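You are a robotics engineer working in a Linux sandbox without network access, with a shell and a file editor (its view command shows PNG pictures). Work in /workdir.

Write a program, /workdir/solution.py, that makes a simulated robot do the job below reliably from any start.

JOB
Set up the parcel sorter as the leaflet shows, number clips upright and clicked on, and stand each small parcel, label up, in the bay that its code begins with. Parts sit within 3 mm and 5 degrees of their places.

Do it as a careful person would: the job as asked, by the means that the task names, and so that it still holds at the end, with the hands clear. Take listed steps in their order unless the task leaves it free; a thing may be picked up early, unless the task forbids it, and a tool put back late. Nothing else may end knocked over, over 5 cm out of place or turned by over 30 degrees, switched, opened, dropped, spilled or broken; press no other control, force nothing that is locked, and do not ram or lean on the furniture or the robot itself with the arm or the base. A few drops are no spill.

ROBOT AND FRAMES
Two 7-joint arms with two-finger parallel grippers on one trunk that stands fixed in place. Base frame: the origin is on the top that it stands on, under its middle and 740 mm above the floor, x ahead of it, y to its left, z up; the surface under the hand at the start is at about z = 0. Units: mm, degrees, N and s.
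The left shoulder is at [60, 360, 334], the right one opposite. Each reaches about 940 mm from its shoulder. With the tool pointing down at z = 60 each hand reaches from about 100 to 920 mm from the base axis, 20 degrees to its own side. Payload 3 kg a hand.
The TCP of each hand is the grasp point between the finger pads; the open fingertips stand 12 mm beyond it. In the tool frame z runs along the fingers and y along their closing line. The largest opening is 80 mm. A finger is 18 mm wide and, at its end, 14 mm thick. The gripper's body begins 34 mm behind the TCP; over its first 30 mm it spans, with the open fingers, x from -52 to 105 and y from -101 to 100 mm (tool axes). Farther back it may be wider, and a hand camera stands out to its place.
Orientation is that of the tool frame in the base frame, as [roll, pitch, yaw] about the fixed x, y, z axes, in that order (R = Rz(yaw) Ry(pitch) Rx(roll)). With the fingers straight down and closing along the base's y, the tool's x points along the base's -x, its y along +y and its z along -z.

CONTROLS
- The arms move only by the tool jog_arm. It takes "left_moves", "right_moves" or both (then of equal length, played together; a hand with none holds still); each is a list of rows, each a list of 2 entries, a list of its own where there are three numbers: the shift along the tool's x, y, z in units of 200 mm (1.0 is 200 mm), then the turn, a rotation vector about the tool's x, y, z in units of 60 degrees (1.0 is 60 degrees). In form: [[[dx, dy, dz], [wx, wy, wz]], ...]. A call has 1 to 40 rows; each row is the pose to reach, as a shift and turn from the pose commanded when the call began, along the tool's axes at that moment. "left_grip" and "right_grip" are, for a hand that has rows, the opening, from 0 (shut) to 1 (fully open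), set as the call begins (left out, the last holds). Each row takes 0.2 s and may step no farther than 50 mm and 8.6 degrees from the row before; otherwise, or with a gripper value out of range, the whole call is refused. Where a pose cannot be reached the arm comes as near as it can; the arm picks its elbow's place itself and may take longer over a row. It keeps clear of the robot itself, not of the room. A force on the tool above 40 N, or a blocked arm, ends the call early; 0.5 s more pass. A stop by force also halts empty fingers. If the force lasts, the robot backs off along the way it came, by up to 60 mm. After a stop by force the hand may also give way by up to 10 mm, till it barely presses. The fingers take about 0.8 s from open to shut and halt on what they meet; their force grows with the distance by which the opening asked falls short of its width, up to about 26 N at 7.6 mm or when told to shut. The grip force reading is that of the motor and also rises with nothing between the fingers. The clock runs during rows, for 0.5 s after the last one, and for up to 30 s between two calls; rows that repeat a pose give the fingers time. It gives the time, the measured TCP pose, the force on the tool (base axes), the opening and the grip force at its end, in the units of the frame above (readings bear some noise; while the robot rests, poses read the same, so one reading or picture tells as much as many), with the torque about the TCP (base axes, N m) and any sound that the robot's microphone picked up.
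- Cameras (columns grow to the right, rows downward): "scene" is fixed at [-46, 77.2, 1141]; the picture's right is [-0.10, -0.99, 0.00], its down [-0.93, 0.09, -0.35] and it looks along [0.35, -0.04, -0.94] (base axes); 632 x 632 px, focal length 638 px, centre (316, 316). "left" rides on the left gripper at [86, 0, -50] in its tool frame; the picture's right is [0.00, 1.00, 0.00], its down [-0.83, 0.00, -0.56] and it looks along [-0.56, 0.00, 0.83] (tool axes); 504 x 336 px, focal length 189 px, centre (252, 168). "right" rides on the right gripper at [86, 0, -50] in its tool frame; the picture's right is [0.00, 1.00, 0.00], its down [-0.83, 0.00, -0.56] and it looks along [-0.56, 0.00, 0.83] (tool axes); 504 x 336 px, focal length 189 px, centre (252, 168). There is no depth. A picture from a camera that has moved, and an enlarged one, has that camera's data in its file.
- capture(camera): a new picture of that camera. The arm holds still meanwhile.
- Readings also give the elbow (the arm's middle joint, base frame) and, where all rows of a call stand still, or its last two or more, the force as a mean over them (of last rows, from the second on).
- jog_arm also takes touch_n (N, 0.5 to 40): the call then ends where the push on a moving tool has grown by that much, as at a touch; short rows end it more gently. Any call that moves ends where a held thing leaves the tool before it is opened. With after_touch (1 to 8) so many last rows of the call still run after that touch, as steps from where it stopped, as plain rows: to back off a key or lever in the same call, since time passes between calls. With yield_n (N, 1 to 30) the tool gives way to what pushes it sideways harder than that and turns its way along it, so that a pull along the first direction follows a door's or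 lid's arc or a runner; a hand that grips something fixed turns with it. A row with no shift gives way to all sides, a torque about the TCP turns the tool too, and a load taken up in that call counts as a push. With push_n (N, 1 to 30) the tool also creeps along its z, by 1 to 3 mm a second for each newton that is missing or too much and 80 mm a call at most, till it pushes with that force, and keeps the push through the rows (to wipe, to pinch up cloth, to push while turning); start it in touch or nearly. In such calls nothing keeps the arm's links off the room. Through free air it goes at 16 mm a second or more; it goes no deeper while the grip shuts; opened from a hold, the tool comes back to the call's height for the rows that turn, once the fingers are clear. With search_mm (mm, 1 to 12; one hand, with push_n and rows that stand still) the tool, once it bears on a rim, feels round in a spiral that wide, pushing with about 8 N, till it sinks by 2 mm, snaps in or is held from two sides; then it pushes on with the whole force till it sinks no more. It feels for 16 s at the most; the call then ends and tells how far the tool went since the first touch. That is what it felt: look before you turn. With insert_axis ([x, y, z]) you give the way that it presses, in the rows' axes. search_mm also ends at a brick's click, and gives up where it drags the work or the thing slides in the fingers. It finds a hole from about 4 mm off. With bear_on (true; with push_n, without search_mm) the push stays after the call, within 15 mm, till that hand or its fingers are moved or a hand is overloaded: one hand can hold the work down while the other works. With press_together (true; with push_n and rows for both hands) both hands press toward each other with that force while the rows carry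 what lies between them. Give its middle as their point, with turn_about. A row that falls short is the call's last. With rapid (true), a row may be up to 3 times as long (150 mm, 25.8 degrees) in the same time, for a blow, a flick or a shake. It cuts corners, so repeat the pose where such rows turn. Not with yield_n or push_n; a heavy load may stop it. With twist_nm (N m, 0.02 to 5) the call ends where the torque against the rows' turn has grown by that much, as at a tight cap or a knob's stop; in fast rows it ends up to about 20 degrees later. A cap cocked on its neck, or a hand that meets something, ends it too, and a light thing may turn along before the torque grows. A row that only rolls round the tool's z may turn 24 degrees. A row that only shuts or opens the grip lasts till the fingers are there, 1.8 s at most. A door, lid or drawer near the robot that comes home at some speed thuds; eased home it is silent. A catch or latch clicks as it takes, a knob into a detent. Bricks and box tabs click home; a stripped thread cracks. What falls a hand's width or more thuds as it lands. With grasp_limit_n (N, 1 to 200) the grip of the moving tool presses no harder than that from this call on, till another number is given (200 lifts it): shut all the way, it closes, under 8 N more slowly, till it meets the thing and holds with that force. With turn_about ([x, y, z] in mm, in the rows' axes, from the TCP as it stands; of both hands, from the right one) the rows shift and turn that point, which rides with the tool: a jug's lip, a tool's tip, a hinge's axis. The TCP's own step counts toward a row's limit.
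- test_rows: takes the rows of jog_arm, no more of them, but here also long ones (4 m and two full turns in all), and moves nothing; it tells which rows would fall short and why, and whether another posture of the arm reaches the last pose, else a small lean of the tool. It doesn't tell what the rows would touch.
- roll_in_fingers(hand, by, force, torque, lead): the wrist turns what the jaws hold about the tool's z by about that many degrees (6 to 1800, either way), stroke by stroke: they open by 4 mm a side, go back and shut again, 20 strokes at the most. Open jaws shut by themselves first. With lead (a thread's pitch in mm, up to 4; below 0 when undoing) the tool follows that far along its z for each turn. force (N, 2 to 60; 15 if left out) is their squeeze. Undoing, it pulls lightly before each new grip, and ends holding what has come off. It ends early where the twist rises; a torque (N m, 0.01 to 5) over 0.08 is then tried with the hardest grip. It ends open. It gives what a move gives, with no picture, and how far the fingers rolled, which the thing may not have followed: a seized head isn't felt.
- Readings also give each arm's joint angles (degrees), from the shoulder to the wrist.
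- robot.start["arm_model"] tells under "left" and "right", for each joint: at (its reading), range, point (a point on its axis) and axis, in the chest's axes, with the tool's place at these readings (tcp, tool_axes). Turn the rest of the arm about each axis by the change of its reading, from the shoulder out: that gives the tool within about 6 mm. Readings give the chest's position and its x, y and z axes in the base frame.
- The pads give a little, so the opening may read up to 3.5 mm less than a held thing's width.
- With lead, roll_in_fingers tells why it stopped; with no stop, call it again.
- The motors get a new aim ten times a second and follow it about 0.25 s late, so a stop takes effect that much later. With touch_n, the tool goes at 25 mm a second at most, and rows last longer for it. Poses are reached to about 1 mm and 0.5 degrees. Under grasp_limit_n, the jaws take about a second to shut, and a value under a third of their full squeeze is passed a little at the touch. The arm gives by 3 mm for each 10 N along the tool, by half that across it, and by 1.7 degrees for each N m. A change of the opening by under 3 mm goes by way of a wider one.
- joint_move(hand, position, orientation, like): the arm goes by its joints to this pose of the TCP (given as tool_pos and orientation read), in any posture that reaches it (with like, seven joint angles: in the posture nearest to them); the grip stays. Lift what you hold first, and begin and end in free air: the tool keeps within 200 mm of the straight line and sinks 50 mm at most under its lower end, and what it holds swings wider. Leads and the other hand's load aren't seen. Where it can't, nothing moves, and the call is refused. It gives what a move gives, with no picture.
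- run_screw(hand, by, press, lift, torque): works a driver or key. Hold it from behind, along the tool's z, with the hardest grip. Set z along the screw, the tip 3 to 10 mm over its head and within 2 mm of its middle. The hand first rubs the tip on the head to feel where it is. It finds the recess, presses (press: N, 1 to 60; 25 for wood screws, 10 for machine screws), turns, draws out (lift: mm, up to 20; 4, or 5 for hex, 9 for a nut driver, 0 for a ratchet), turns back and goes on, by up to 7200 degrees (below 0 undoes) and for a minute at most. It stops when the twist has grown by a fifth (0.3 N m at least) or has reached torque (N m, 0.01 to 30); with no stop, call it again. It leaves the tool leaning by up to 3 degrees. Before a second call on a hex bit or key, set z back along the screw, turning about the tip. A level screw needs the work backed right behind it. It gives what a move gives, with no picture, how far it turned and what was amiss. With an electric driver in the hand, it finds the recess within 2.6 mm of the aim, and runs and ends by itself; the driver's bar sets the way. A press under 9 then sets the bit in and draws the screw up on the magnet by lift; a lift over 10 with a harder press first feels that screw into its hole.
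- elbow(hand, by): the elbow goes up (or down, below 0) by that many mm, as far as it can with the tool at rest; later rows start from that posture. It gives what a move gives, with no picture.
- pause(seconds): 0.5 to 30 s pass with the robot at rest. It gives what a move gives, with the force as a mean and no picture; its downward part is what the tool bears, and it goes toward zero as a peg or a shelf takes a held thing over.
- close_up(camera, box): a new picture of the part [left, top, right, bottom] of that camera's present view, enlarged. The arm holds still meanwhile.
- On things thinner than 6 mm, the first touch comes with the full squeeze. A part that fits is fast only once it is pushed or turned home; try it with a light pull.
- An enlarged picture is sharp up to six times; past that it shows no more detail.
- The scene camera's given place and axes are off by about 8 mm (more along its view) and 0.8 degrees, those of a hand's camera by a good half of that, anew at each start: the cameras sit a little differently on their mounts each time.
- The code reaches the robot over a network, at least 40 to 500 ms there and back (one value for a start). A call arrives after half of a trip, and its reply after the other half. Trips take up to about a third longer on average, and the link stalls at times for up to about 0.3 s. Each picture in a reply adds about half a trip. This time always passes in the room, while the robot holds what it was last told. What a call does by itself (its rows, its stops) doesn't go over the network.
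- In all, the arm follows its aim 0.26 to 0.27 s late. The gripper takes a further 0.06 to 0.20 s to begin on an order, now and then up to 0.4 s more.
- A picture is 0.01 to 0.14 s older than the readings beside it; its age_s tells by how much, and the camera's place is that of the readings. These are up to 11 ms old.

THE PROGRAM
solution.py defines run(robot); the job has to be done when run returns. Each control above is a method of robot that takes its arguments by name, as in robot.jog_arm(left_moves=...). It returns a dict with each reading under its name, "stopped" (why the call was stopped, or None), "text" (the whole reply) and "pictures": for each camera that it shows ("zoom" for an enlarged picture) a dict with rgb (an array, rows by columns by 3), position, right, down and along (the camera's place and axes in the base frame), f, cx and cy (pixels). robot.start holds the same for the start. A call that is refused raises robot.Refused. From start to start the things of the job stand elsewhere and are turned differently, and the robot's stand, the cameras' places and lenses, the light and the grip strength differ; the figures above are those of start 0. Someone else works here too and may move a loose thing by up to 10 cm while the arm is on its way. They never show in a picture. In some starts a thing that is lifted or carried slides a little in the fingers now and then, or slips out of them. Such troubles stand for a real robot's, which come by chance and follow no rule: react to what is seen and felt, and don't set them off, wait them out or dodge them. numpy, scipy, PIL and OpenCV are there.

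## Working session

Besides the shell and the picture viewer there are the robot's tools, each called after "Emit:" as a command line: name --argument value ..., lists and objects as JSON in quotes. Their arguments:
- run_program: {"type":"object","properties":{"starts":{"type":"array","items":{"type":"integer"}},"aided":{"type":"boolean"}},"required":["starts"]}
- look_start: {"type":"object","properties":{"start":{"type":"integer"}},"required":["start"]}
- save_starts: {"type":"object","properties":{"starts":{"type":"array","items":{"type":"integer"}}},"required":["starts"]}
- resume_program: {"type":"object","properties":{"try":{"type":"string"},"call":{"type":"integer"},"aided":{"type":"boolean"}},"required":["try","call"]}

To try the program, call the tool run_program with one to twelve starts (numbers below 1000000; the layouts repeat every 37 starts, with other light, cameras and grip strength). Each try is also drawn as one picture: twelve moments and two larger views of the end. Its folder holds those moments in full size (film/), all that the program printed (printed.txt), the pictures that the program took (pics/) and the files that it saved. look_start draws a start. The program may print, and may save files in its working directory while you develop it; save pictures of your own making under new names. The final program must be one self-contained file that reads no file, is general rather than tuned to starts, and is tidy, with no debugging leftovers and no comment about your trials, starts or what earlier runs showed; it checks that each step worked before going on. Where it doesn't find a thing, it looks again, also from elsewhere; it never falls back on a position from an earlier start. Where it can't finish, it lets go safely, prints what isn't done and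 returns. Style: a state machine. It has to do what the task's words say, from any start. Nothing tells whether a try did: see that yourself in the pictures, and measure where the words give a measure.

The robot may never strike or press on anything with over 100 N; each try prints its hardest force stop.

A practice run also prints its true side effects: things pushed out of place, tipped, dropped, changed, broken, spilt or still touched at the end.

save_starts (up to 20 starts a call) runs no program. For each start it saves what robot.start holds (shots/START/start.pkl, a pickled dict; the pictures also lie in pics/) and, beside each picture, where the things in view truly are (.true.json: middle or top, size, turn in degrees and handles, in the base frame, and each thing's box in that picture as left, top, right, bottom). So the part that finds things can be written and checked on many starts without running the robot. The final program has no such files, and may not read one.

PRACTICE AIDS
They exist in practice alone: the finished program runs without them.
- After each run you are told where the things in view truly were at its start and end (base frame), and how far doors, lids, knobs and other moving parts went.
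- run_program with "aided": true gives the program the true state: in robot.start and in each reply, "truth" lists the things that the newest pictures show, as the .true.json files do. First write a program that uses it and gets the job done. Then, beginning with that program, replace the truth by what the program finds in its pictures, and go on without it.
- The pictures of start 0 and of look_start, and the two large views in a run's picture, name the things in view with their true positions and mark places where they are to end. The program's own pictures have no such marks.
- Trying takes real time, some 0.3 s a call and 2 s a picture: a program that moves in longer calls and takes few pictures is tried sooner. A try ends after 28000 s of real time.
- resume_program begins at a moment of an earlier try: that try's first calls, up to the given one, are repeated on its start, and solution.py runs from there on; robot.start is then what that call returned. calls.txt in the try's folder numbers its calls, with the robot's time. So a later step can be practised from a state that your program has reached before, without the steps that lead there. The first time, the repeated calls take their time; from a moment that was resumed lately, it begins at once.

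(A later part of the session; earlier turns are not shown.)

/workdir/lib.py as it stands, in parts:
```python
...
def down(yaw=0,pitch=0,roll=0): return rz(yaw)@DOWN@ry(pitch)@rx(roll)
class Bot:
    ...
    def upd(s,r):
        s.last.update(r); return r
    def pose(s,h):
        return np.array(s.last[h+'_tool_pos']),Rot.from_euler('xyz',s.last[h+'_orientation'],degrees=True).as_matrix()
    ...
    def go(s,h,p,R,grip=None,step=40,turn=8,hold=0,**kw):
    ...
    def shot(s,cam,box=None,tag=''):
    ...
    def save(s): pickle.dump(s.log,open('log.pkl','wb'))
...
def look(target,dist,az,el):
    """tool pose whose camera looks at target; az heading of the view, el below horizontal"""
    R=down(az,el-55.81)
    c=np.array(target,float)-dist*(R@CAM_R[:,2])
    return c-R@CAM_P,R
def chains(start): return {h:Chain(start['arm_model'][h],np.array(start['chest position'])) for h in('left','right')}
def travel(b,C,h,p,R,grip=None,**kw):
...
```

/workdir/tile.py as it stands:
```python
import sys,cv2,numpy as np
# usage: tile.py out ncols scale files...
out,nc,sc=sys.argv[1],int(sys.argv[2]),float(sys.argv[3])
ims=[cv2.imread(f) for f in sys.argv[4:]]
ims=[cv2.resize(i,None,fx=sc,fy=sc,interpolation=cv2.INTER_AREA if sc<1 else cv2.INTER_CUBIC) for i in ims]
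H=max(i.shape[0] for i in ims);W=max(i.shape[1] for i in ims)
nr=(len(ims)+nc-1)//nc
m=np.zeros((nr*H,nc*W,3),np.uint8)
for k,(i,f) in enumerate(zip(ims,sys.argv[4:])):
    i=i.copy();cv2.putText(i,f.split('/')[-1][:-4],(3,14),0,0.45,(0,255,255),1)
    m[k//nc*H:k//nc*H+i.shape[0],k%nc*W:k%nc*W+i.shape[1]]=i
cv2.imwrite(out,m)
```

View /workdir/v/a.png

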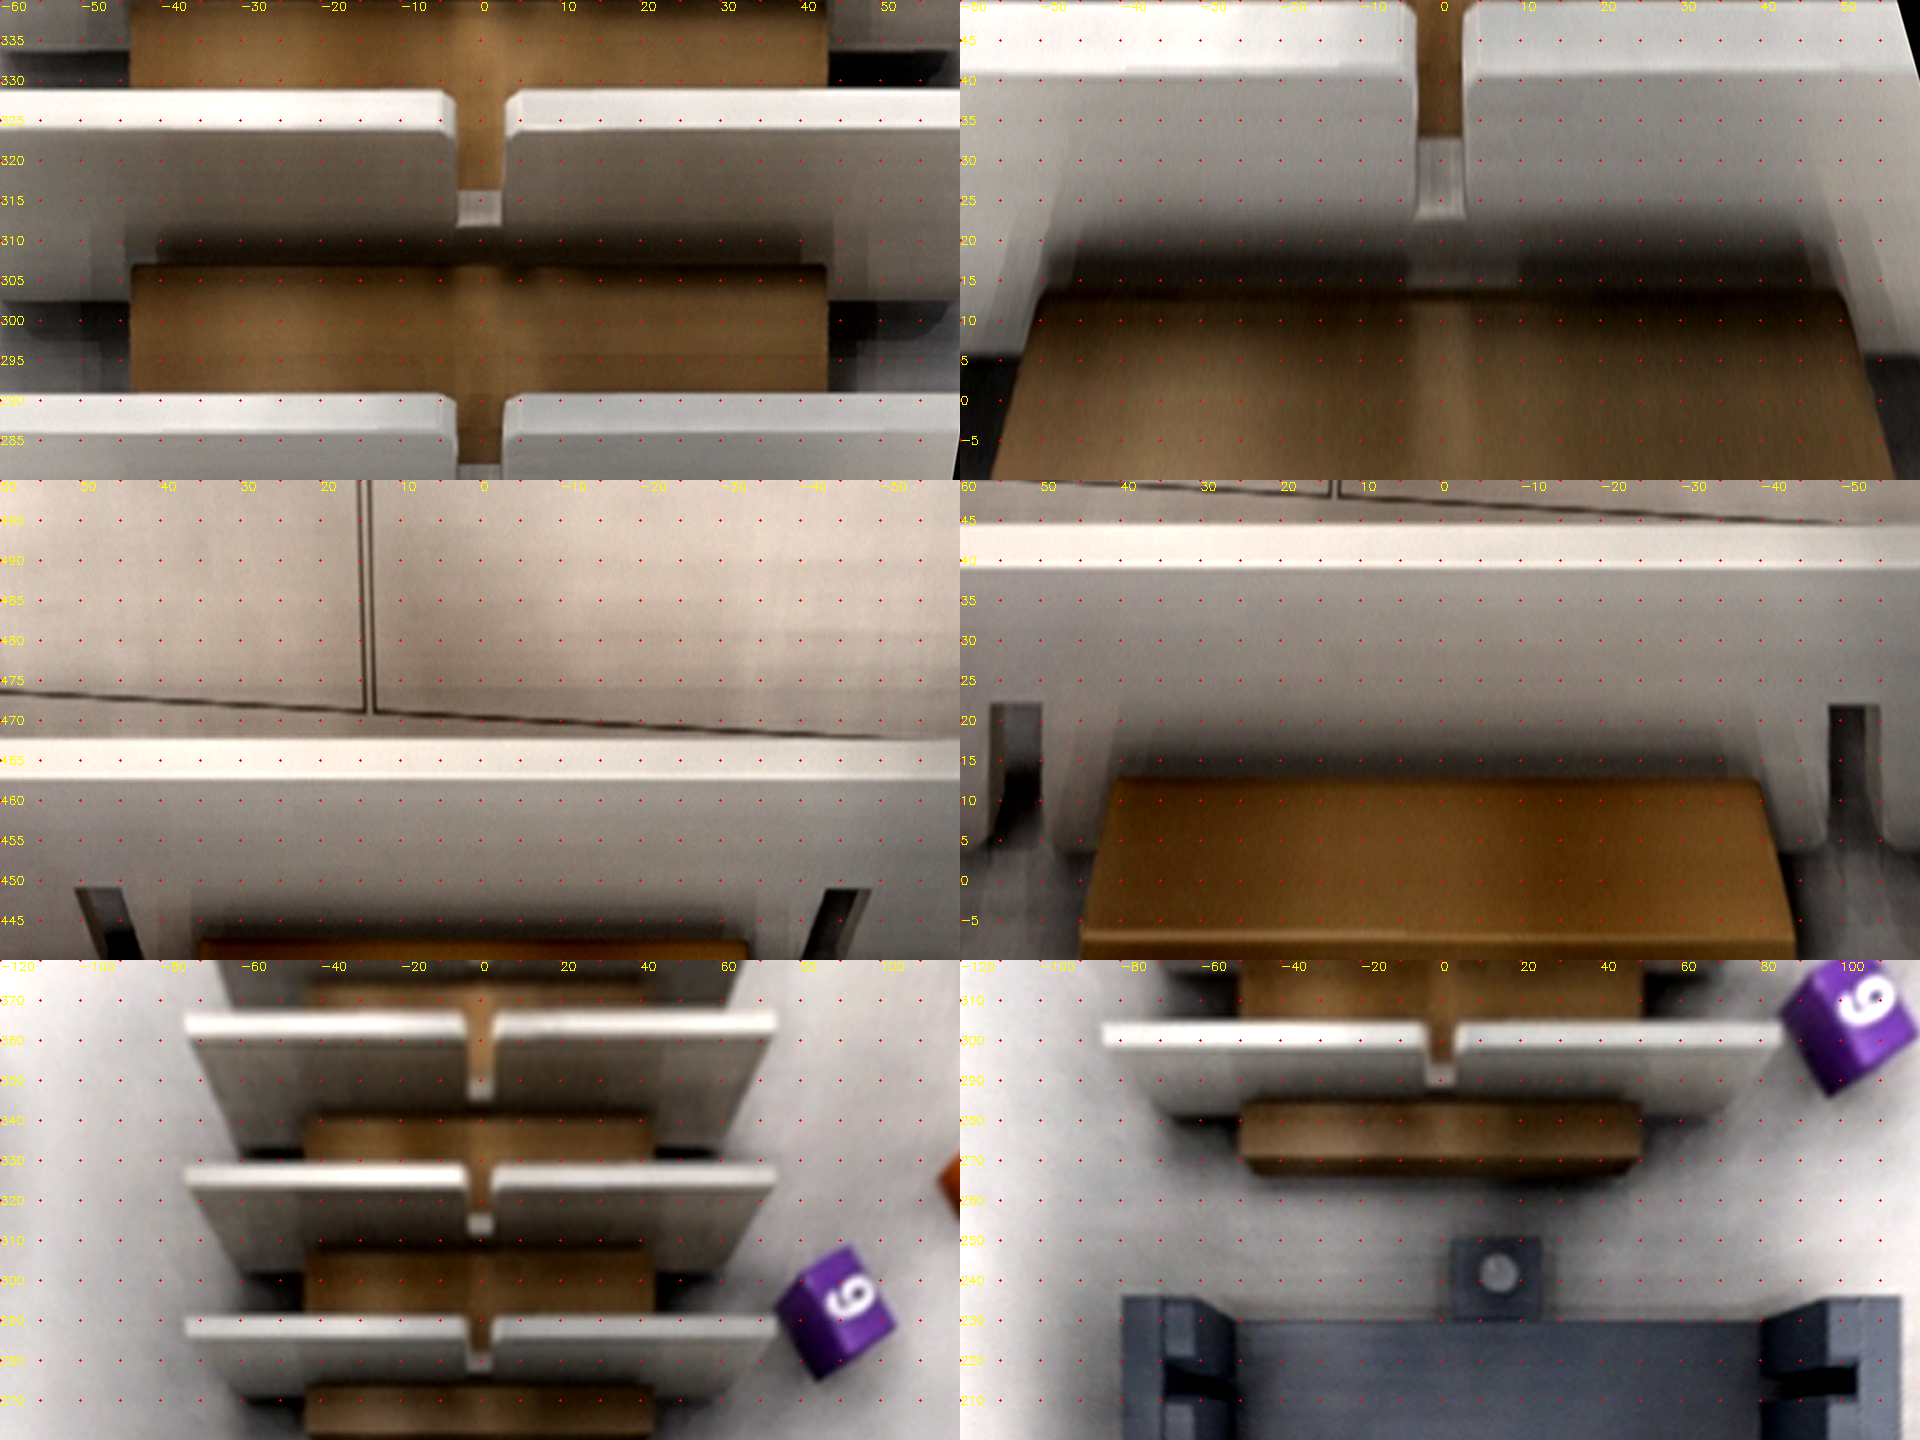

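```bash
cd /workdir; cat >> lib.py <<'E'
def settle(b,h,p,R,n=3,tol=.3):
    for k in range(n):
        q,Q=b.pose(h)
        if np.linalg.norm(q-p)<tol and Rot.from_matrix(Q@R.T).magnitude()<np.radians(.2): break
        b.go(h,p,R,hold=1)
def info(r,h): print('    ',{k:v for k,v in r.items() if k not in('text','pictures','truth') and not k.startswith(('chest','left' if h=='right' else 'right')) and 'joint' not in k and 'elbow' not in k}, '| '+r['text'].split('t: ')[0])
def truth(r,name,near):
    for t in r.get('truth',[]):
        if t['name']==name and np.linalg.norm(np.array(t['centre'][:2])-near[:2])<30: print('    truth',t)
E
cat > solution.py <<'E'
import sys,os; sys.path.insert(0,'/workdir')
from lib import *
def run(robot):
    b=Bot(robot); C=chains(robot.start)
    T=np.array([310.85,56,0]); h='right'
    travel(b,C,'left',[400,450,300],down(0))
    R=down(0); p=np.array([296+20,288.3,80])
    travel(b,C,h,p,R,grip=22)
    for k in range(4):
        r=b.upd(robot.pause(seconds=.5)); print('pause',b.pose(h)[0]-p,r[h+'_orientation'],r[h+'_joint angles'])
    for k in range(3): b.go(h,p,R)
    r=b.upd(robot.pause(seconds=.5)); print('pause',b.pose(h)[0]-p,r[h+'_orientation'])
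    b.shot(h)
    p[2]=34; b.go(h,p,R,hold=2); settle(b,h,p,R); b.shot(h)
    r=b.upd(robot.jog_arm(right_moves=[[[0,0,0],[0,0,0]]],right_grip=0)); info(r,h)
    b.shot(h); b.shot(h,[126,60,378,336])
    p[2]=100; r=b.go(h,p,R,step=25); info(r,h); truth(r,'short divider',p)
    p=T+[20,-52,78]; r=travel(b,C,h,p,R); settle(b,h,p,R); info(r,h);truth(b.last,'short divider',p-[20,0,0])
    b.shot(h); b.shot(h,[126,60,378,336])
    p[2]=33; r=b.go(h,p,R,step=5,touch_n=6); info(r,h);truth(b.last,'short divider',p-[20,0,0])
    r=b.upd(robot.pause(seconds=.5)); info(r,h)
    r=b.upd(robot.jog_arm(right_moves=[[[0,0,0],[0,0,0]]],right_grip=.25)); info(r,h)
    p[2]=100; r=b.go(h,p,R,step=25); truth(b.last,'short divider',p-[20,0,0]); b.shot(h)
    # clip 1 
    R=down(57-90); p=np.array([434,157,90.])
    travel(b,C,h,p,R,grip=40); settle(b,h,p,R); b.shot(h);b.shot(h,[189,126,315,210])
    R=down(57); travel(b,C,h,p,R,grip=27); settle(b,h,p,R); b.shot(h)
    b.save()
    # clip 4 with left
    h='left'; travel(b,C,'right',[400,-200,250],down(0))
    R=down(158-90); p=np.array([562,335,90.])
    travel(b,C,h,p,R,grip=35); settle(b,h,p,R); b.shot(h);b.shot(h,[189,126,315,210])
    p[2]=16; b.go(h,p,R,hold=2); settle(b,h,p,R); b.shot(h)
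    r=b.upd(robot.jog_arm(left_moves=[[[0,0,0],[0,0,0]]],left_grip=0)); info(r,h);truth(b.last,'number clip',p)
    b.shot(h); b.shot(h,[189,200,315,284])
    p[2]=150; r=b.go(h,p,R,step=25); info(r,h);truth(b.last,'number clip',p)
    p=np.array([380,100,300.]); R=down(-90,-70)
    travel(b,C,h,p,R)
    pp,RR=look(p,190,90,10); travel(b,C,'right',pp,RR); b.shot('right');b.shot('right',[210,140,294,196]); b.log[-1]['other']=b.pose(h)
    travel(b,C,'right',[400,-250,250],down(0))
    R=down(0); p=T+[77.2,132,70.]; R=down(0)
    travel(b,C,h,p+[0,0,60],down(0)); 
    b.save()
E
```

```text
(no output)
```

Emit:
run_program --starts '[4]' --aided true

```text
start 4: the program ran to its end; ended at 91 s after 64 calls; force stops 0; side effects: sorter clip3 is still touched; picture: runs/006_start4/film.png
truly, at the start (base frame, mm): short divider middle [296.0, 402.0, 22.0], turned 0.0 degrees; short divider middle [296.0, 364.0, 22.0], turned 0.0 degrees; short divider middle [296.0, 326.0, 22.0], turned 0.0 degrees; short divider middle [296.0, 288.0, 22.0], turned 0.0 degrees; long divider middle [466.0, 55.0, 22.0], turned -90.0 degrees; small parcel middle [526.0, -384.0, 31.0], turned 25.0 degrees; small parcel middle [311.0, -320.0, 36.0], turned -8.0 degrees; small parcel middle [175.0, -206.0, 28.0], turned 89.0 degrees; small parcel middle [521.0, -223.0, 34.0], turned 106.0 degrees; small parcel middle [423.0, -179.0, 29.0], turned 96.0 degrees; small parcel middle [370.0, -432.0, 38.0], turned 112.0 degrees; number clip middle [434.0, 157.0, 10.0], turned 57.0 degrees; number clip middle [453.0, 353.0, 10.0], turned -153.0 degrees; number clip middle [465.0, 422.0, 10.0], turned 64.0 degrees; number clip middle [562.0, 335.0, 10.0], turned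 158.0 degrees; number clip middle [128.0, 64.0, 10.0], turned -61.0 degrees
truly, at the end (base frame, mm): short divider middle [296.0, 402.0, 22.0], turned 0.0 degrees; short divider middle [296.0, 364.0, 22.0], turned 0.0 degrees; short divider middle [296.0, 326.0, 22.0], turned 0.0 degrees; short divider middle [312.0, 3.0, 24.0], turned 0.0 degrees; long divider middle [466.0, 55.0, 22.0], turned -90.0 degrees; small parcel middle [526.0, -384.0, 31.0], turned 25.0 degrees; small parcel middle [311.0, -320.0, 36.0], turned -8.0 degrees; small parcel middle [175.0, -206.0, 28.0], turned 89.0 degrees; small parcel middle [520.0, -229.0, 34.0], turned 104.0 degrees; small parcel middle [423.0, -179.0, 29.0], turned 96.0 degrees; small parcel middle [370.0, -432.0, 38.0], turned 112.0 degrees; number clip middle [434.0, 157.0, 10.0], turned 57.0 degrees; number clip middle [453.0, 353.0, 10.0], turned -153.0 degrees; number clip middle [465.0, 422.0, 10.0], turned 64.0 degrees; number clip middle [387.0, 188.0, 125.0], turned 90.0 degrees; number clip middle [128.0, 64.0, 10.0], turned -61.0 degrees
 1.2 (336, 504, 3)
shot left [189, 126, 315, 210] real 0.9 (336, 504, 3)
go left [562. 335.  16.] err [1.  0.  0.4] [-0.04 -0.09 -0.1 ] F [-0.4, -0.3, 0.0] w 34.7 None t 63.5 real 1.5 []
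go left [562. 335.  16.] err [ 0.1 -1.3  0.7] [-0.04 -0.09 -0.1 ] F [0.1, -0.4, -0.4] w 34.7 None t 64.7 real 1.0 []
go left [562. 335.  16.] err [ 0.2 -0.3 -0.3] [-0.04 -0.09 -0.1 ] F [-0.4, -0.1, 0.1] w 34.7 None t 65.9 real 1.1 []
go left [562. 335.  16.] err [-0.1  1.1 -0.2] [-0.04 -0.09 -0.1 ] F [0.2, 0.1, 0.3] w 34.7 None t 67.0 real 1.6 []
shot left None real 1.0 (336, 504, 3)
     {'stopped': None, 't': 68.5, 'left_tool_pos': [561.9, 336.1, 15.8], 'left_orientation': [-179.9, 0.0, -111.8], 'left_ft_force': [0.3, 0.3, 0.4], 'left_mean force': [0.04, 0.08, 0.26], 'left_moment': [0.01, 0.0, 0.02], 'left_width': 27.2, 'left_grip_force': 43.9} | 
    truth {'name': 'number clip', 'centre': [562.0, 335.0, 10.0], 'size': [28.0, 17.0, 20.0], 'yaw': 158.0, 'tilt': 0, 'foot_top_z': [0.0, 20.0]}
shot left None real 1.0 (336, 504, 3)
shot left [189, 200, 315, 284] real 1.1 (336, 504, 3)
go left [562. 335. 150.] err [-1.2 -0.6  1.7] [-0.04 -0.09  0.2 ] F [0.7, -0.2, -0.1] w 27.2 None t 71.1 real 3.3 []
     {'stopped': None, 't': 71.1, 'left_tool_pos': [560.8, 334.4, 151.7], 'left_orientation': [-179.9, 0.0, -111.8], 'left_ft_force': [0.7, -0.2, -0.1], 'left_moment': [0.01, 0.05, 0.02], 'left_width': 27.2, 'left_grip_force': 44.1} | 
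    truth {'name': 'number clip', 'centre': [561.0, 334.0, 146.0], 'size': [28.0, 17.0, 20.0], 'yaw': 158.0, 'tilt': 0, 'foot_top_z': [136.0, 156.0]}
travel left [380. 100. 300.] [  18.6   -23.13    0.    160.82   89.45   62.95 -134.25] [ True] [13.18]
  -> 27 err [ 0.3  1.  -1.6] [-0.    0.17 -0.07] [8.6, -23.1, 9.1, 160.8, 90.8, 66.8, -134.4] None 77.3
travel right [380.     8.69 359.81] [ 43.7  -21.84   0.   146.76  60.95  36.36 -91.5 ] [ True] [27.24]
  -> 17 err [ 1.5   0.41 -0.81] [ 0.09  0.28 -0.31] [60.9, -22.7, -15.9, 147.5, 54.2, 31.3, -87.2] None 81.5
shot right None real 1.3 (336, 504, 3)
shot right [210, 140, 294, 196] real 1.6 (336, 504, 3)
travel right [ 400 -250  250] [ 17.92 -27.2    0.   159.2    0.    48.    17.93] [ True] [14.8]
  -> 17 err [-0.5 -3.5  2. ] [-0.1 -0.1  0.2] [11.1, -27.9, 6.7, 159.3, 4.0, 48.5, 14.1] None 86.3
travel left [388.05 188.   130.  ] [ 27.67  -5.2    0.   161.67  -0.    23.53  27.67] [ True] [12.33]
  -> 20 err [-0.45  0.2   1.  ] [-0.1  0.1 -0.1] [-10.7, -7.0, 41.0, 161.5, 11.5, 24.2, 19.4] None 91.1
```

```bash
cd /workdir; grep -v shot runs/006_start4/printed.txt | head -62 | cut -c1-330; python3 tile.py v/a.png 4 0.95 $(ls runs/006_start4/pics/*.png | tail -19)
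```

```text
travel left [400 450 300] [-14.82 -33.3    0.   155.74   0.    57.56 -14.82] [ True] [18.26]
  -> 6 err [ 2.3 -1.2  2. ] [-0. -0.  0.] [-8.9, -33.2, -5.5, 155.2, -3.6, 57.9, -11.6] None 2.1
travel right [316.  288.3  80. ] [68.44 44.44  0.   90.82 -0.01 44.73 68.45] [ True] [50.55]
  -> 14 err [-0.1 -2.3  4.3] [ 0.2 -0.  -0.2] [58.3, 44.4, 11.9, 91.5, -11.7, 45.2, 75.3] None 5.8
pause [ 0.1 -2.4  4.4] [179.8, 0.0, 179.8] [58.2, 44.4, 11.9, 91.5, -11.7, 45.2, 75.2]
pause [ 0.1 -2.4  4.4] [179.8, 0.0, 179.8] [58.2, 44.4, 11.9, 91.5, -11.7, 45.2, 75.2]
pause [ 0.1 -2.4  4.4] [179.8, 0.0, 179.8] [58.2, 44.4, 11.9, 91.5, -11.7, 45.2, 75.2]
pause [ 0.1 -2.4  4.4] [179.8, 0.0, 179.8] [58.2, 44.4, 11.9, 91.5, -11.7, 45.2, 75.2]
go right [316.  288.3  80. ] err [ 0.9  1.8 -0.8] [-0.3 -0.1  0.3] F [-0.2, 0.7, 0.0] w 21.6 None t 11.6 real 0.7 []
go right [316.  288.3  80. ] err [ 0.  -0.5 -0.9] [ 0.2 -0.  -0.2] F [-0.2, 0.0, -0.9] w 21.6 None t 12.6 real 1.2 []
go right [316.  288.3  80. ] err [ 0.   0.5 -0.9] [ 0.2 -0.  -0.2] F [-0.2, -0.4, -0.2] w 21.6 None t 13.5 real 0.7 []
pause [-0.2  0.4 -1.1] [179.8, 0.0, 179.8]
go right [316.  288.3  34. ] err [-0.9 -0.3  0.7] [-0.3 -0.1  0.3] F [-0.7, -0.4, -0.8] w 21.6 None t 16.6 real 1.1 []
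go right [316.  288.3  34. ] err [ 0.1  0.6 -0.6] [ 0.2 -0.  -0.2] F [-0.2, -0.6, 0.3] w 21.6 None t 17.8 real 0.9 []
go right [316.  288.3  34. ] err [-0.5 -0.2 -1.1] [-0.2  0.2  0.2] F [-0.3, 0.2, -0.4] w 21.6 None t 19.0 real 1.4 []
go right [316.  288.3  34. ] err [-0.6 -0.2 -0.1] [-0.2  0.2  0.2] F [-0.2, -0.3, -0.3] w 21.6 None t 20.1 real 0.7 []
     {'stopped': None, 't': 21.8, 'right_tool_pos': [315.6, 288.3, 34.6], 'right_orientation': [-179.9, 0.3, -179.8], 'right_ft_force': [0.1, -0.3, -0.3], 'right_mean force': [0.29, 0.31, 0.09], 'right_moment': [0.0, -0.01, 0.0], 'right_width': 4.3, 'right_grip_force': 43.8} | 
go right [316.  288.3 100. ] err [-0.2 -0.6  0.7] [ 0.2  0.3 -0.2] F [0.4, -0.1, -0.7] w 4.3 None t 24.0 real 1.9 []
     {'stopped': None, 't': 24.0, 'right_tool_pos': [315.8, 287.7, 100.7], 'right_orientation': [179.8, -0.3, 179.8], 'right_ft_force': [0.4, -0.1, -0.7], 'right_moment': [-0.01, 0.01, -0.05], 'right_width': 4.3, 'right_grip_force': 44.1} | 
    truth {'name': 'short divider', 'centre': [297.0, 288.0, 89.0], 'size': [148.0, 5.0, 36.0], 'yaw': 0.0, 'tilt': 1, 'foot_top_z': [71.0, 108.0]}
travel right [330.85   4.    78.  ] [ 53.34  14.55   0.   145.84   0.    19.61  53.34] [ True] [28.16]
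  -> 9 err [0.45 2.8  0.9 ] [-0.1 -0.1 -0. ] [40.9, 15.0, 11.2, 145.3, -8.7, 20.2, 59.8] None 26.6
go right [330.85   4.    78.  ] err [0.65 0.5  0.5 ] [-0.1 -0.1  0.1] F [0.2, -0.7, -0.4] w 4.3 None t 27.7 real 1.7 []
go right [330.85   4.    78.  ] err [ 0.05 -1.1  -0.7 ] [-0.1 -0.1  0.1] F [0.1, 0.3, -0.6] w 4.3 None t 28.9 real 1.7 []
go right [330.85   4.    78.  ] err [ 0.15 -1.   -0.8 ] [ 0.2  0.3 -0.3] F [-0.3, 0.1, 0.8] w 4.3 None t 30.0 real 1.4 []
     {'stopped': None, 't': 26.6, 'right_tool_pos': [331.3, 6.8, 78.9], 'right_orientation': [-179.9, 0.1, -180.0], 'right_ft_force': [-0.1, 0.6, -0.6], 'right_mean force': [-0.51, -0.63, 0.25], 'right_moment': [-0.02, -0.03, -0.01], 'right_width': 4.3, 'right_grip_force': 44.3} | 
    truth {'name': 'short divider', 'centre': [312.0, 3.0, 66.0], 'size': [148.0, 5.0, 36.0], 'yaw': 0.0, 'tilt': 1, 'foot_top_z': [47.0, 84.0]}
go right [330.85   4.    33.  ] err [-0.05 -0.8   2.8 ] [ 0.1 -0.2 -0.1] F [-0.3, -0.7, 0.4] w 4.3 stopped in row 9 (right hand): the force on the tool changed by as much as was asked; the commanded pose now lies on the row's line, as far along as the tool got t 33.5 real 3.4 []
     {'stopped': "stopped in row 9 (right hand): the force on the tool changed by as much as was asked; the commanded pose now lies on the row's line, as far along as the tool got", 't': 33.5, 'right_tool_pos': [330.8, 3.2, 35.8], 'right_orientation': [179.9, 0.2, 179.9], 'right_ft_force': [-0.3, -0.7, 0.4], 'right_moment': [-0.
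    truth {'name': 'short divider', 'centre': [312.0, 3.0, 24.0], 'size': [148.0, 5.0, 36.0], 'yaw': 0.0, 'tilt': 0, 'foot_top_z': [6.0, 42.0]}
     {'stopped': None, 't': 34.7, 'right_tool_pos': [330.8, 3.2, 35.8], 'right_orientation': [179.9, 0.2, -180.0], 'right_ft_force': [0.6, -4.7, 0.1], 'right_mean force': [-0.02, -2.65, 0.75], 'right_moment': [-0.01, -0.07, 0.05], 'right_width': 4.3, 'right_grip_force': 44.2} | 
     {'stopped': None, 't': 35.9, 'right_tool_pos': [330.7, 4.4, 36.0], 'right_orientation': [179.9, 0.0, -180.0], 'right_ft_force': [-0.6, 0.7, 0.1], 'right_mean force': [-0.02, -0.59, 0.29], 'right_moment': [0.0, 0.0, 0.0], 'right_width': 20.3, 'right_grip_force': 0.1} | 
go right [330.85   4.   100.  ] err [-0.05 -1.2  -0.6 ] [ 0.1 -0.1  0. ] F [-0.5, -0.4, 0.4] w 20.3 None t 37.2 real 1.8 []
    truth {'name': 'short divider', 'centre': [312.0, 3.0, 24.0], 'size': [148.0, 5.0, 36.0], 'yaw': 0.0, 'tilt': 0, 'foot_top_z': [6.0, 42.0]}
travel right [434. 157.  90.] [ 54.11  34.6    0.   107.09  -0.    38.31  87.12] [ True] [31.88]
  -> 7 err [-0.7  0.  -4.1] [-0.22  0.03 -0.  ] [49.7, 35.2, 4.6, 106.9, -4.6, 38.3, 90.2] None 39.8
go right [434. 157.  90.] err [0.  0.7 0.7] [-0.22  0.03 -0.  ] F [0.0, 0.0, -0.2] w 40.5 None t 40.9 real 0.8 []
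go right [434. 157.  90.] err [-0.2 -0.5  0.8] [ 0.28  0.06 -0.  ] F [0.0, 0.4, 0.1] w 40.5 None t 42.1 real 0.9 []
go right [434. 157.  90.] err [ 1.1 -0.5  0.7] [ 0.28  0.06 -0.  ] F [0.1, 0.1, 0.6] w 40.5 None t 43.2 real 1.4 []
travel right [434. 157.  90.] [ 54.11  34.6    0.   107.09  -0.    38.31  -2.88] [ True] [64.4]
  -> 15 err [0.1 0.8 2.5] [-0.39  0.13  0.1 ] [34.2, 36.9, 21.3, 106.0, -19.6, 41.1, 9.4] None 47.6
go right [434. 157.  90.] err [ 0.2 -0.3 -0.2] [ 0.14 -0.33  0.1 ] F [1.3, -0.2, 0.5] w 27.1 None t 48.8 real 1.7 []
go right [434. 157.  90.] err [-0.5 -0.3 -0.4] [0.11 0.17 0.1 ] F [0.0, -0.1, 0.0] w 27.1 None t 50.0 real 1.0 []
go right [434. 157.  90.] err [ 0.5  1.1 -0.7] [-0.25  0.16 -0.2 ] F [-0.1, 0.9, 0.1] w 27.1 None t 51.1 real 1.2 []
travel right [ 400 -200  250] [ 25.19 -23.51   0.   156.17   0.    47.34  25.2 ] [ True] [17.83]
  -> 12 err [-0.4  0.3 -0.1] [ 0.1 -0.2  0.1] [17.6, -23.9, 8.0, 156.4, 4.4, 47.1, 21.8] None 54.6
travel left [562. 335.  90.] [  2.85  18.     0.   136.73   0.    25.28  70.85] [ True] [37.27]
  -> 12 err [-0.3  2.3 -1.6] [-0.09  0.04 -0.1 ] [-3.7, 18.3, 5.7, 136.8, -4.1, 25.2, 73.4] None 57.9
go left [562. 335.  90.] err [-0.1 -1.1  0.8] [-0.09  0.04 -0.1 ] F [-1.0, 0.0, 0.2] w 34.7 None t 59.0 real 1.1 []
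go left [562. 335.  90.] err [-0.2 -0.2  0.4] [-0.09  0.04 -0.1 ] F [-0.7, 0.3, -0.9] w 34.7 None t 60.2 real 1.0 []
go left [562. 335.  90.] err [-0.1 -0.3 -0.1] [0.48 0.13 0.4 ] F [0.6, -0.7, 0.2] w 34.7 None t 61.4 real 1.8 []
go left [562. 335.  16.] err [1.  0.  0.4] [-0.04 -0.09 -0.1 ] F [-0.4, -0.3, 0.0] w 34.7 None t 63.5 real 1.5 []
go left [562. 335.  16.] err [ 0.1 -1.3  0.7] [-0.04 -0.09 -0.1 ] F [0.1, -0.4, -0.4] w 34.7 None t 64.7 real 1.0 []
go left [562. 335.  16.] err [ 0.2 -0.3 -0.3] [-0.04 -0.09 -0.1 ] F [-0.4, -0.1, 0.1] w 34.7 None t 65.9 real 1.1 []
go left [562. 335.  16.] err [-0.1  1.1 -0.2] [-0.04 -0.09 -0.1 ] F [0.2, 0.1, 0.3] w 34.7 None t 67.0 real 1.6 []
     {'stopped': None, 't': 68.5, 'left_tool_pos': [561.9, 336.1, 15.8], 'left_orientation': [-179.9, 0.0, -111.8], 'left_ft_force': [0.3, 0.3, 0.4], 'left_mean force': [0.04, 0.08, 0.26], 'left_moment': [0.01, 0.0, 0.02], 'left_width': 27.2, 'left_grip_force': 43.9} | 
    truth {'name': 'number clip', 'centre': [562.0, 335.0, 10.0], 'size': [28.0, 17.0, 20.0], 'yaw': 158.0, 'tilt': 0, 'foot_top_z': [0.0, 20.0]}
go left [562. 335. 150.] err [-1.2 -0.6  1.7] [-0.04 -0.09  0.2 ] F [0.7, -0.2, -0.1] w 27.2 None t 71.1 real 3.3 []
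     {'stopped': None, 't': 71.1, 'left_tool_pos': [560.8, 334.4, 151.7], 'left_orientation': [-179.9, 0.0, -111.8], 'left_ft_force': [0.7, -0.2, -0.1], 'left_moment': [0.01, 0.05, 0.02], 'left_width': 27.2, 'left_grip_force': 44.1} | 
    truth {'name': 'number clip', 'centre': [561.0, 334.0, 146.0], 'size': [28.0, 17.0, 20.0], 'yaw': 158.0, 'tilt': 0, 'foot_top_z': [136.0, 156.0]}
travel left [380. 100. 300.] [  18.6   -23.13    0.    160.82   89.45   62.95 -134.25] [ True] [13.18]
  -> 27 err [ 0.3  1.  -1.6] [-0.    0.17 -0.07] [8.6, -23.1, 9.1, 160.8, 90.8, 66.8, -134.4] None 77.3
```

View /workdir/v/a.png

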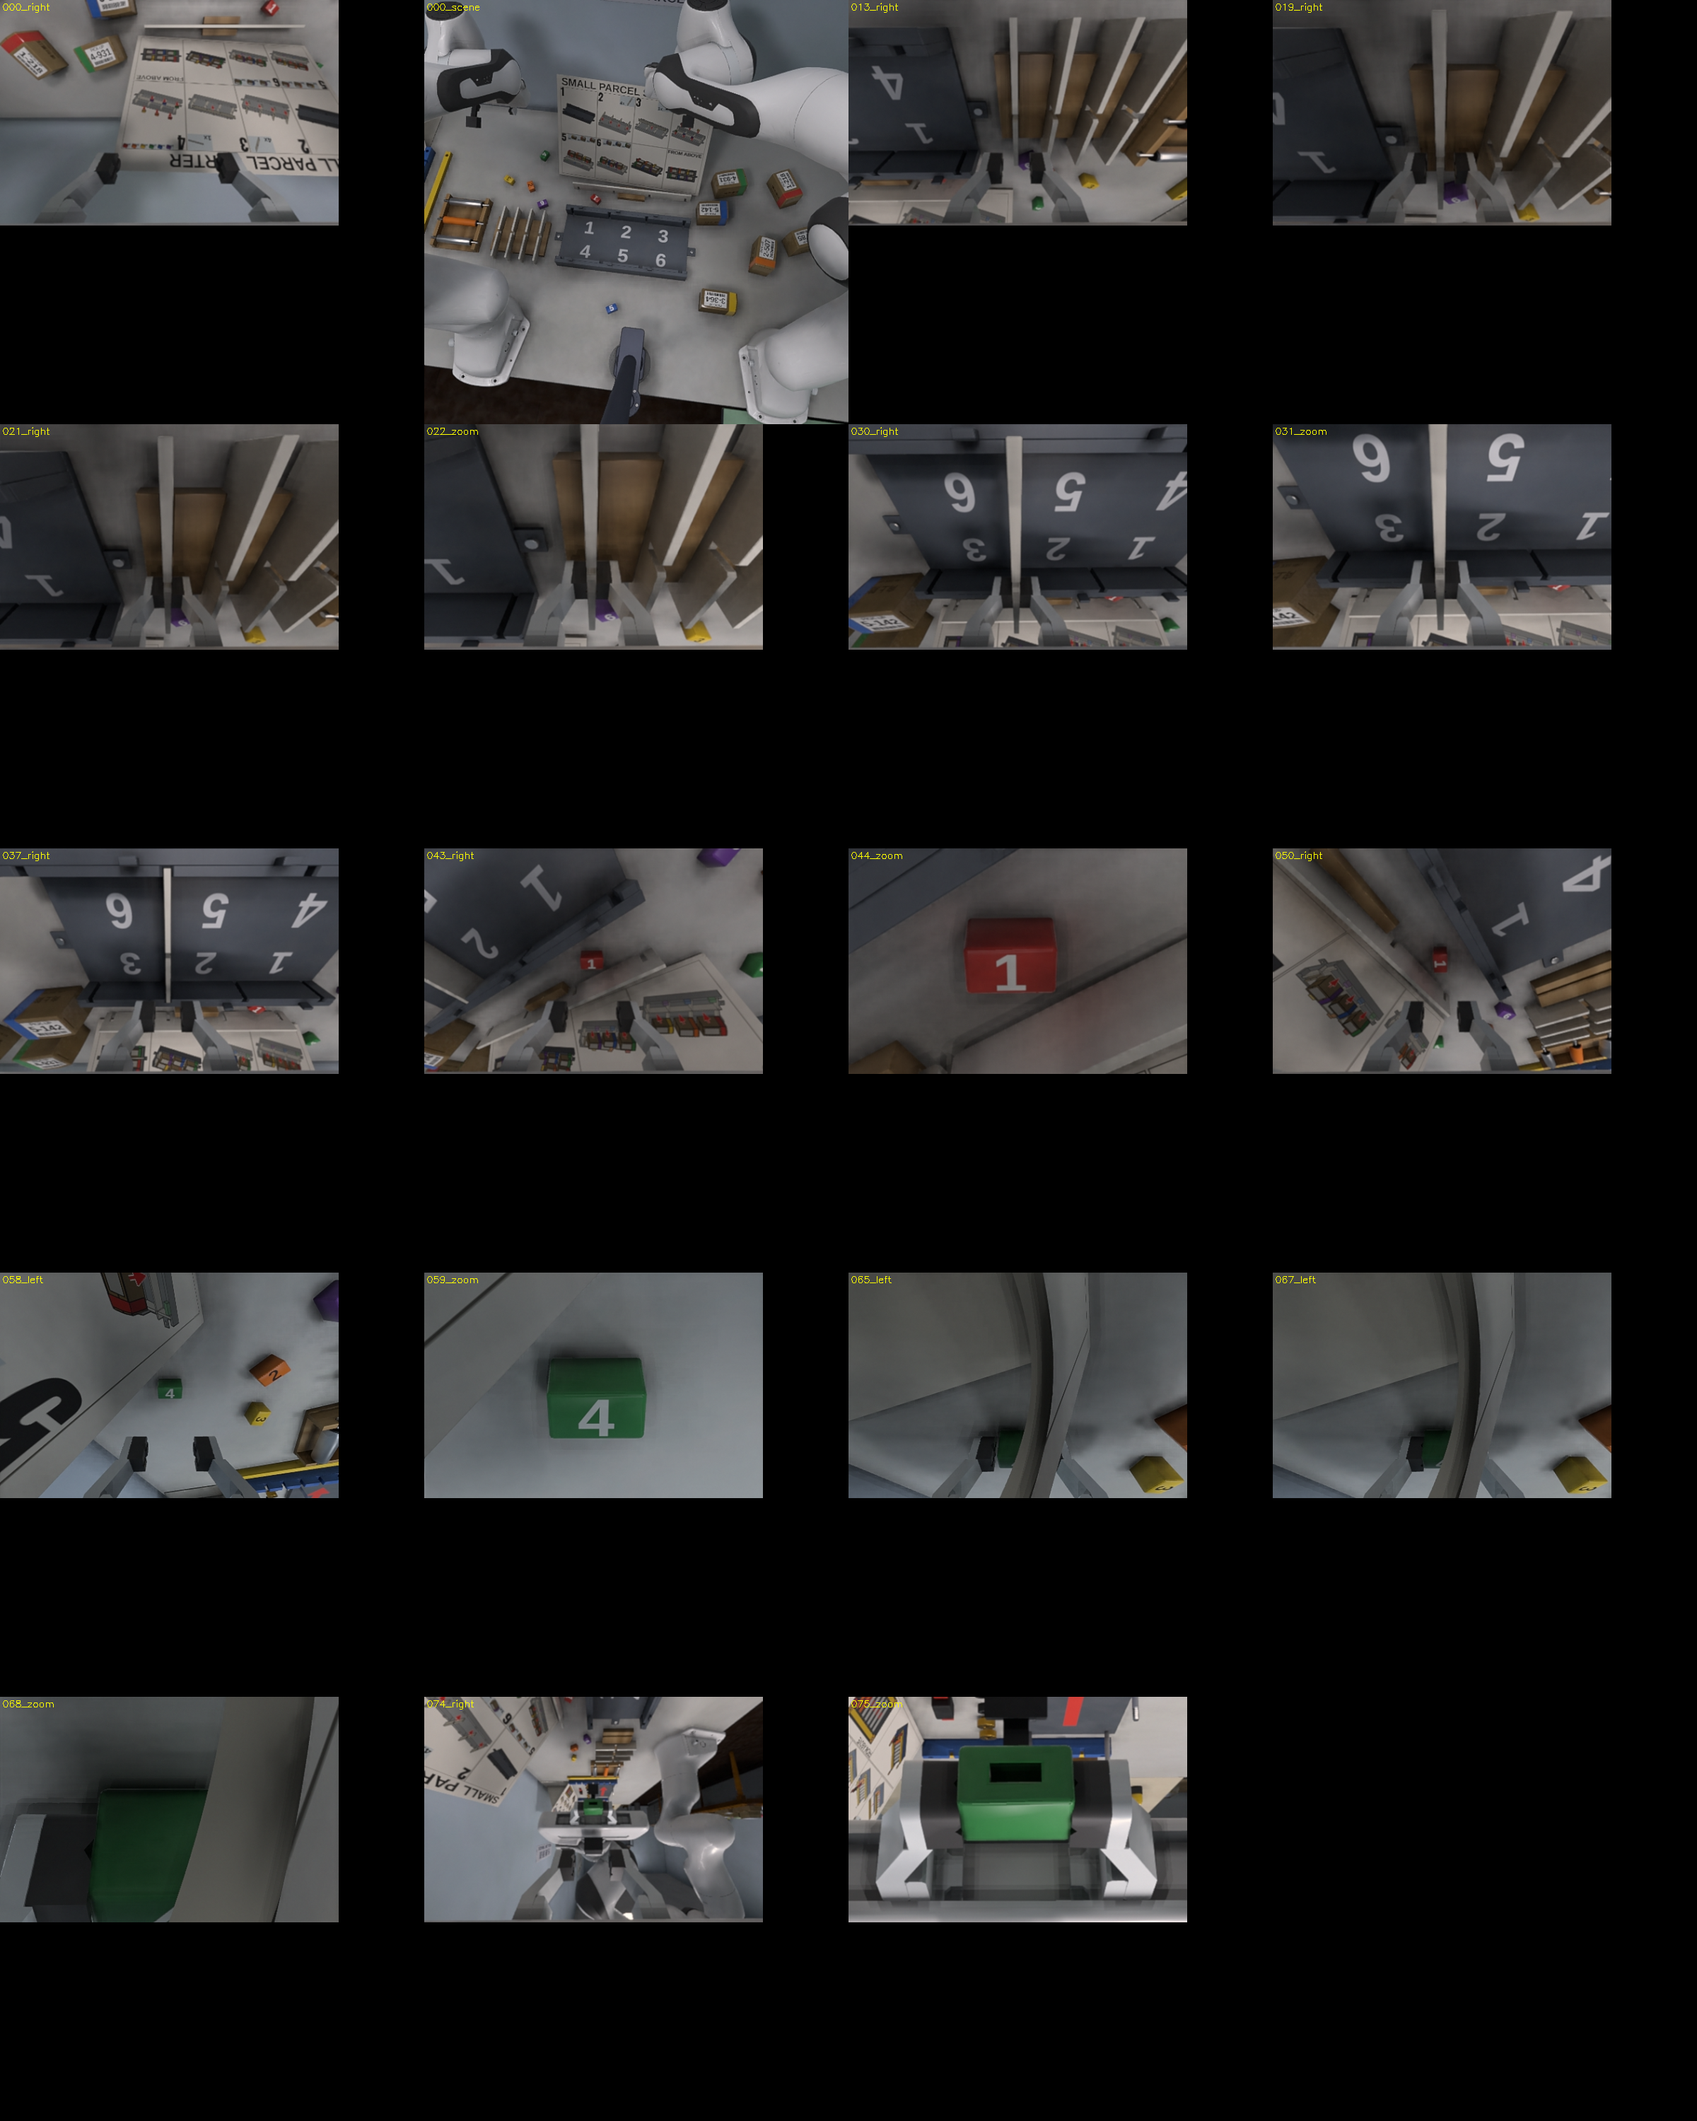

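View /workdir/runs/006_start4/film.png

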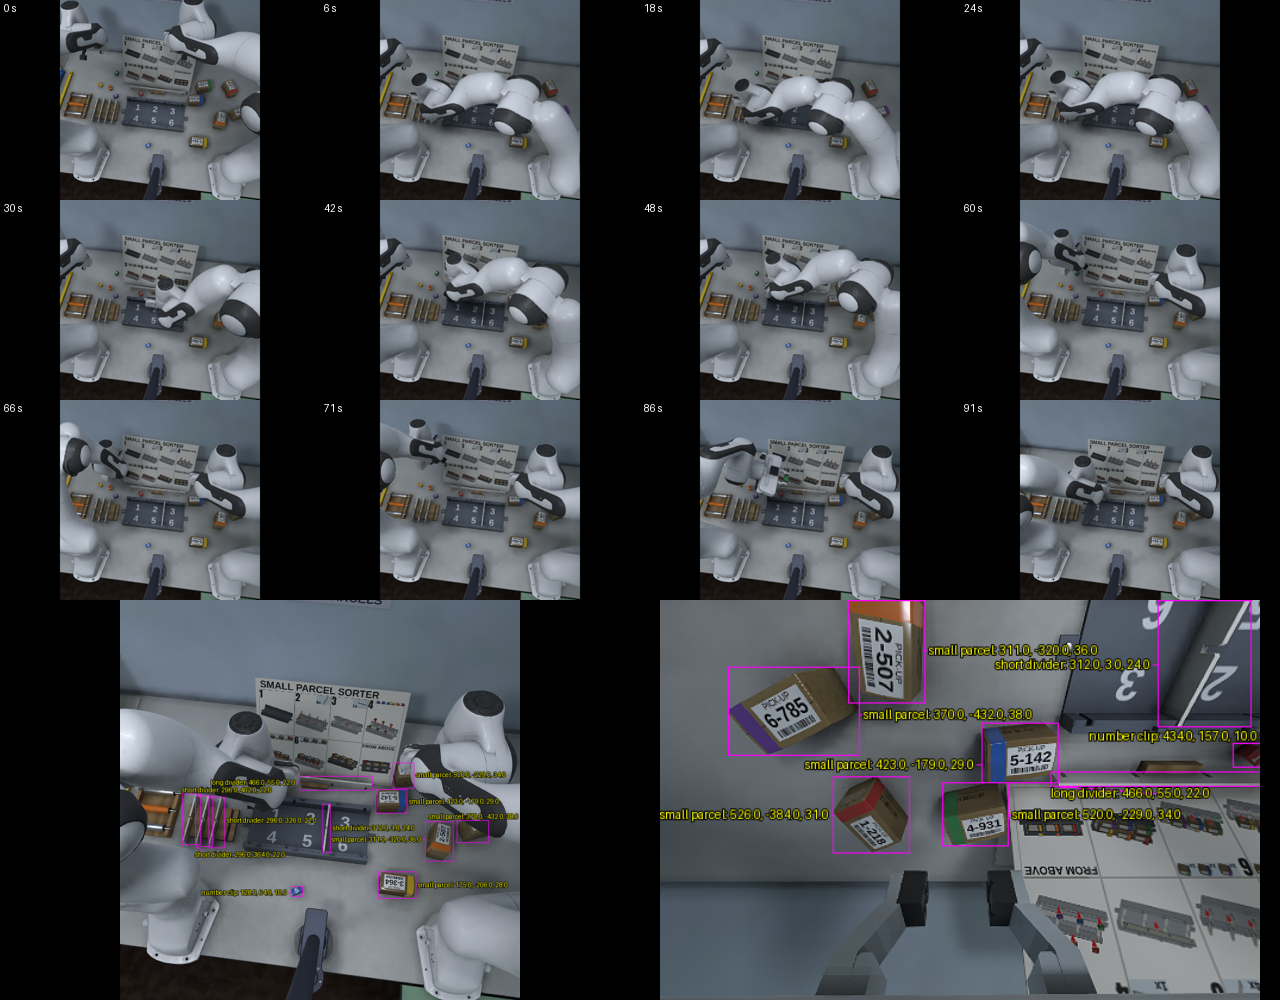

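```bash
cd /workdir; cat > solution.py <<'E'
import sys,os; sys.path.insert(0,'/workdir')
from lib import *
def run(robot):
    b=Bot(robot); C=chains(robot.start)
    h='right'; R=down(0); p=np.array([350,0,150.])
    travel(b,C,h,p,R)
    def step(d,w,n=1):
        r=b.upd(robot.jog_arm(right_moves=[[[x/200 for x in d],[x/60 for x in w]]]*n))
        q,Q=b.pose(h); return R.T@(q-p),Rot.from_matrix(R.T@Q).as_rotvec(degrees=True),r['right_joint angles']
    for k in range(3): print('zero',*step([0,0,0],[0,0,0]))
    for s in (.3,)*8+(-.3,)*8+(1,1,1,-1,-1,-1): print('y',s,*step([0,s,0],[0,0,0]))
    for s in (.4,)*4+(-.4,)*4: print('z',s,*step([0,0,s],[0,0,0]))
    for s in (.15,)*5+(-.15,)*5+(.3,.3,-.3,-.3): print('wz',s,*step([0,0,0],[0,0,s]))
    for s in (.15,)*3+(.3,.3,-.3,-.3): print('wx',s,*step([0,0,0],[s,0,0]))
E
```

```text
(no output)
```

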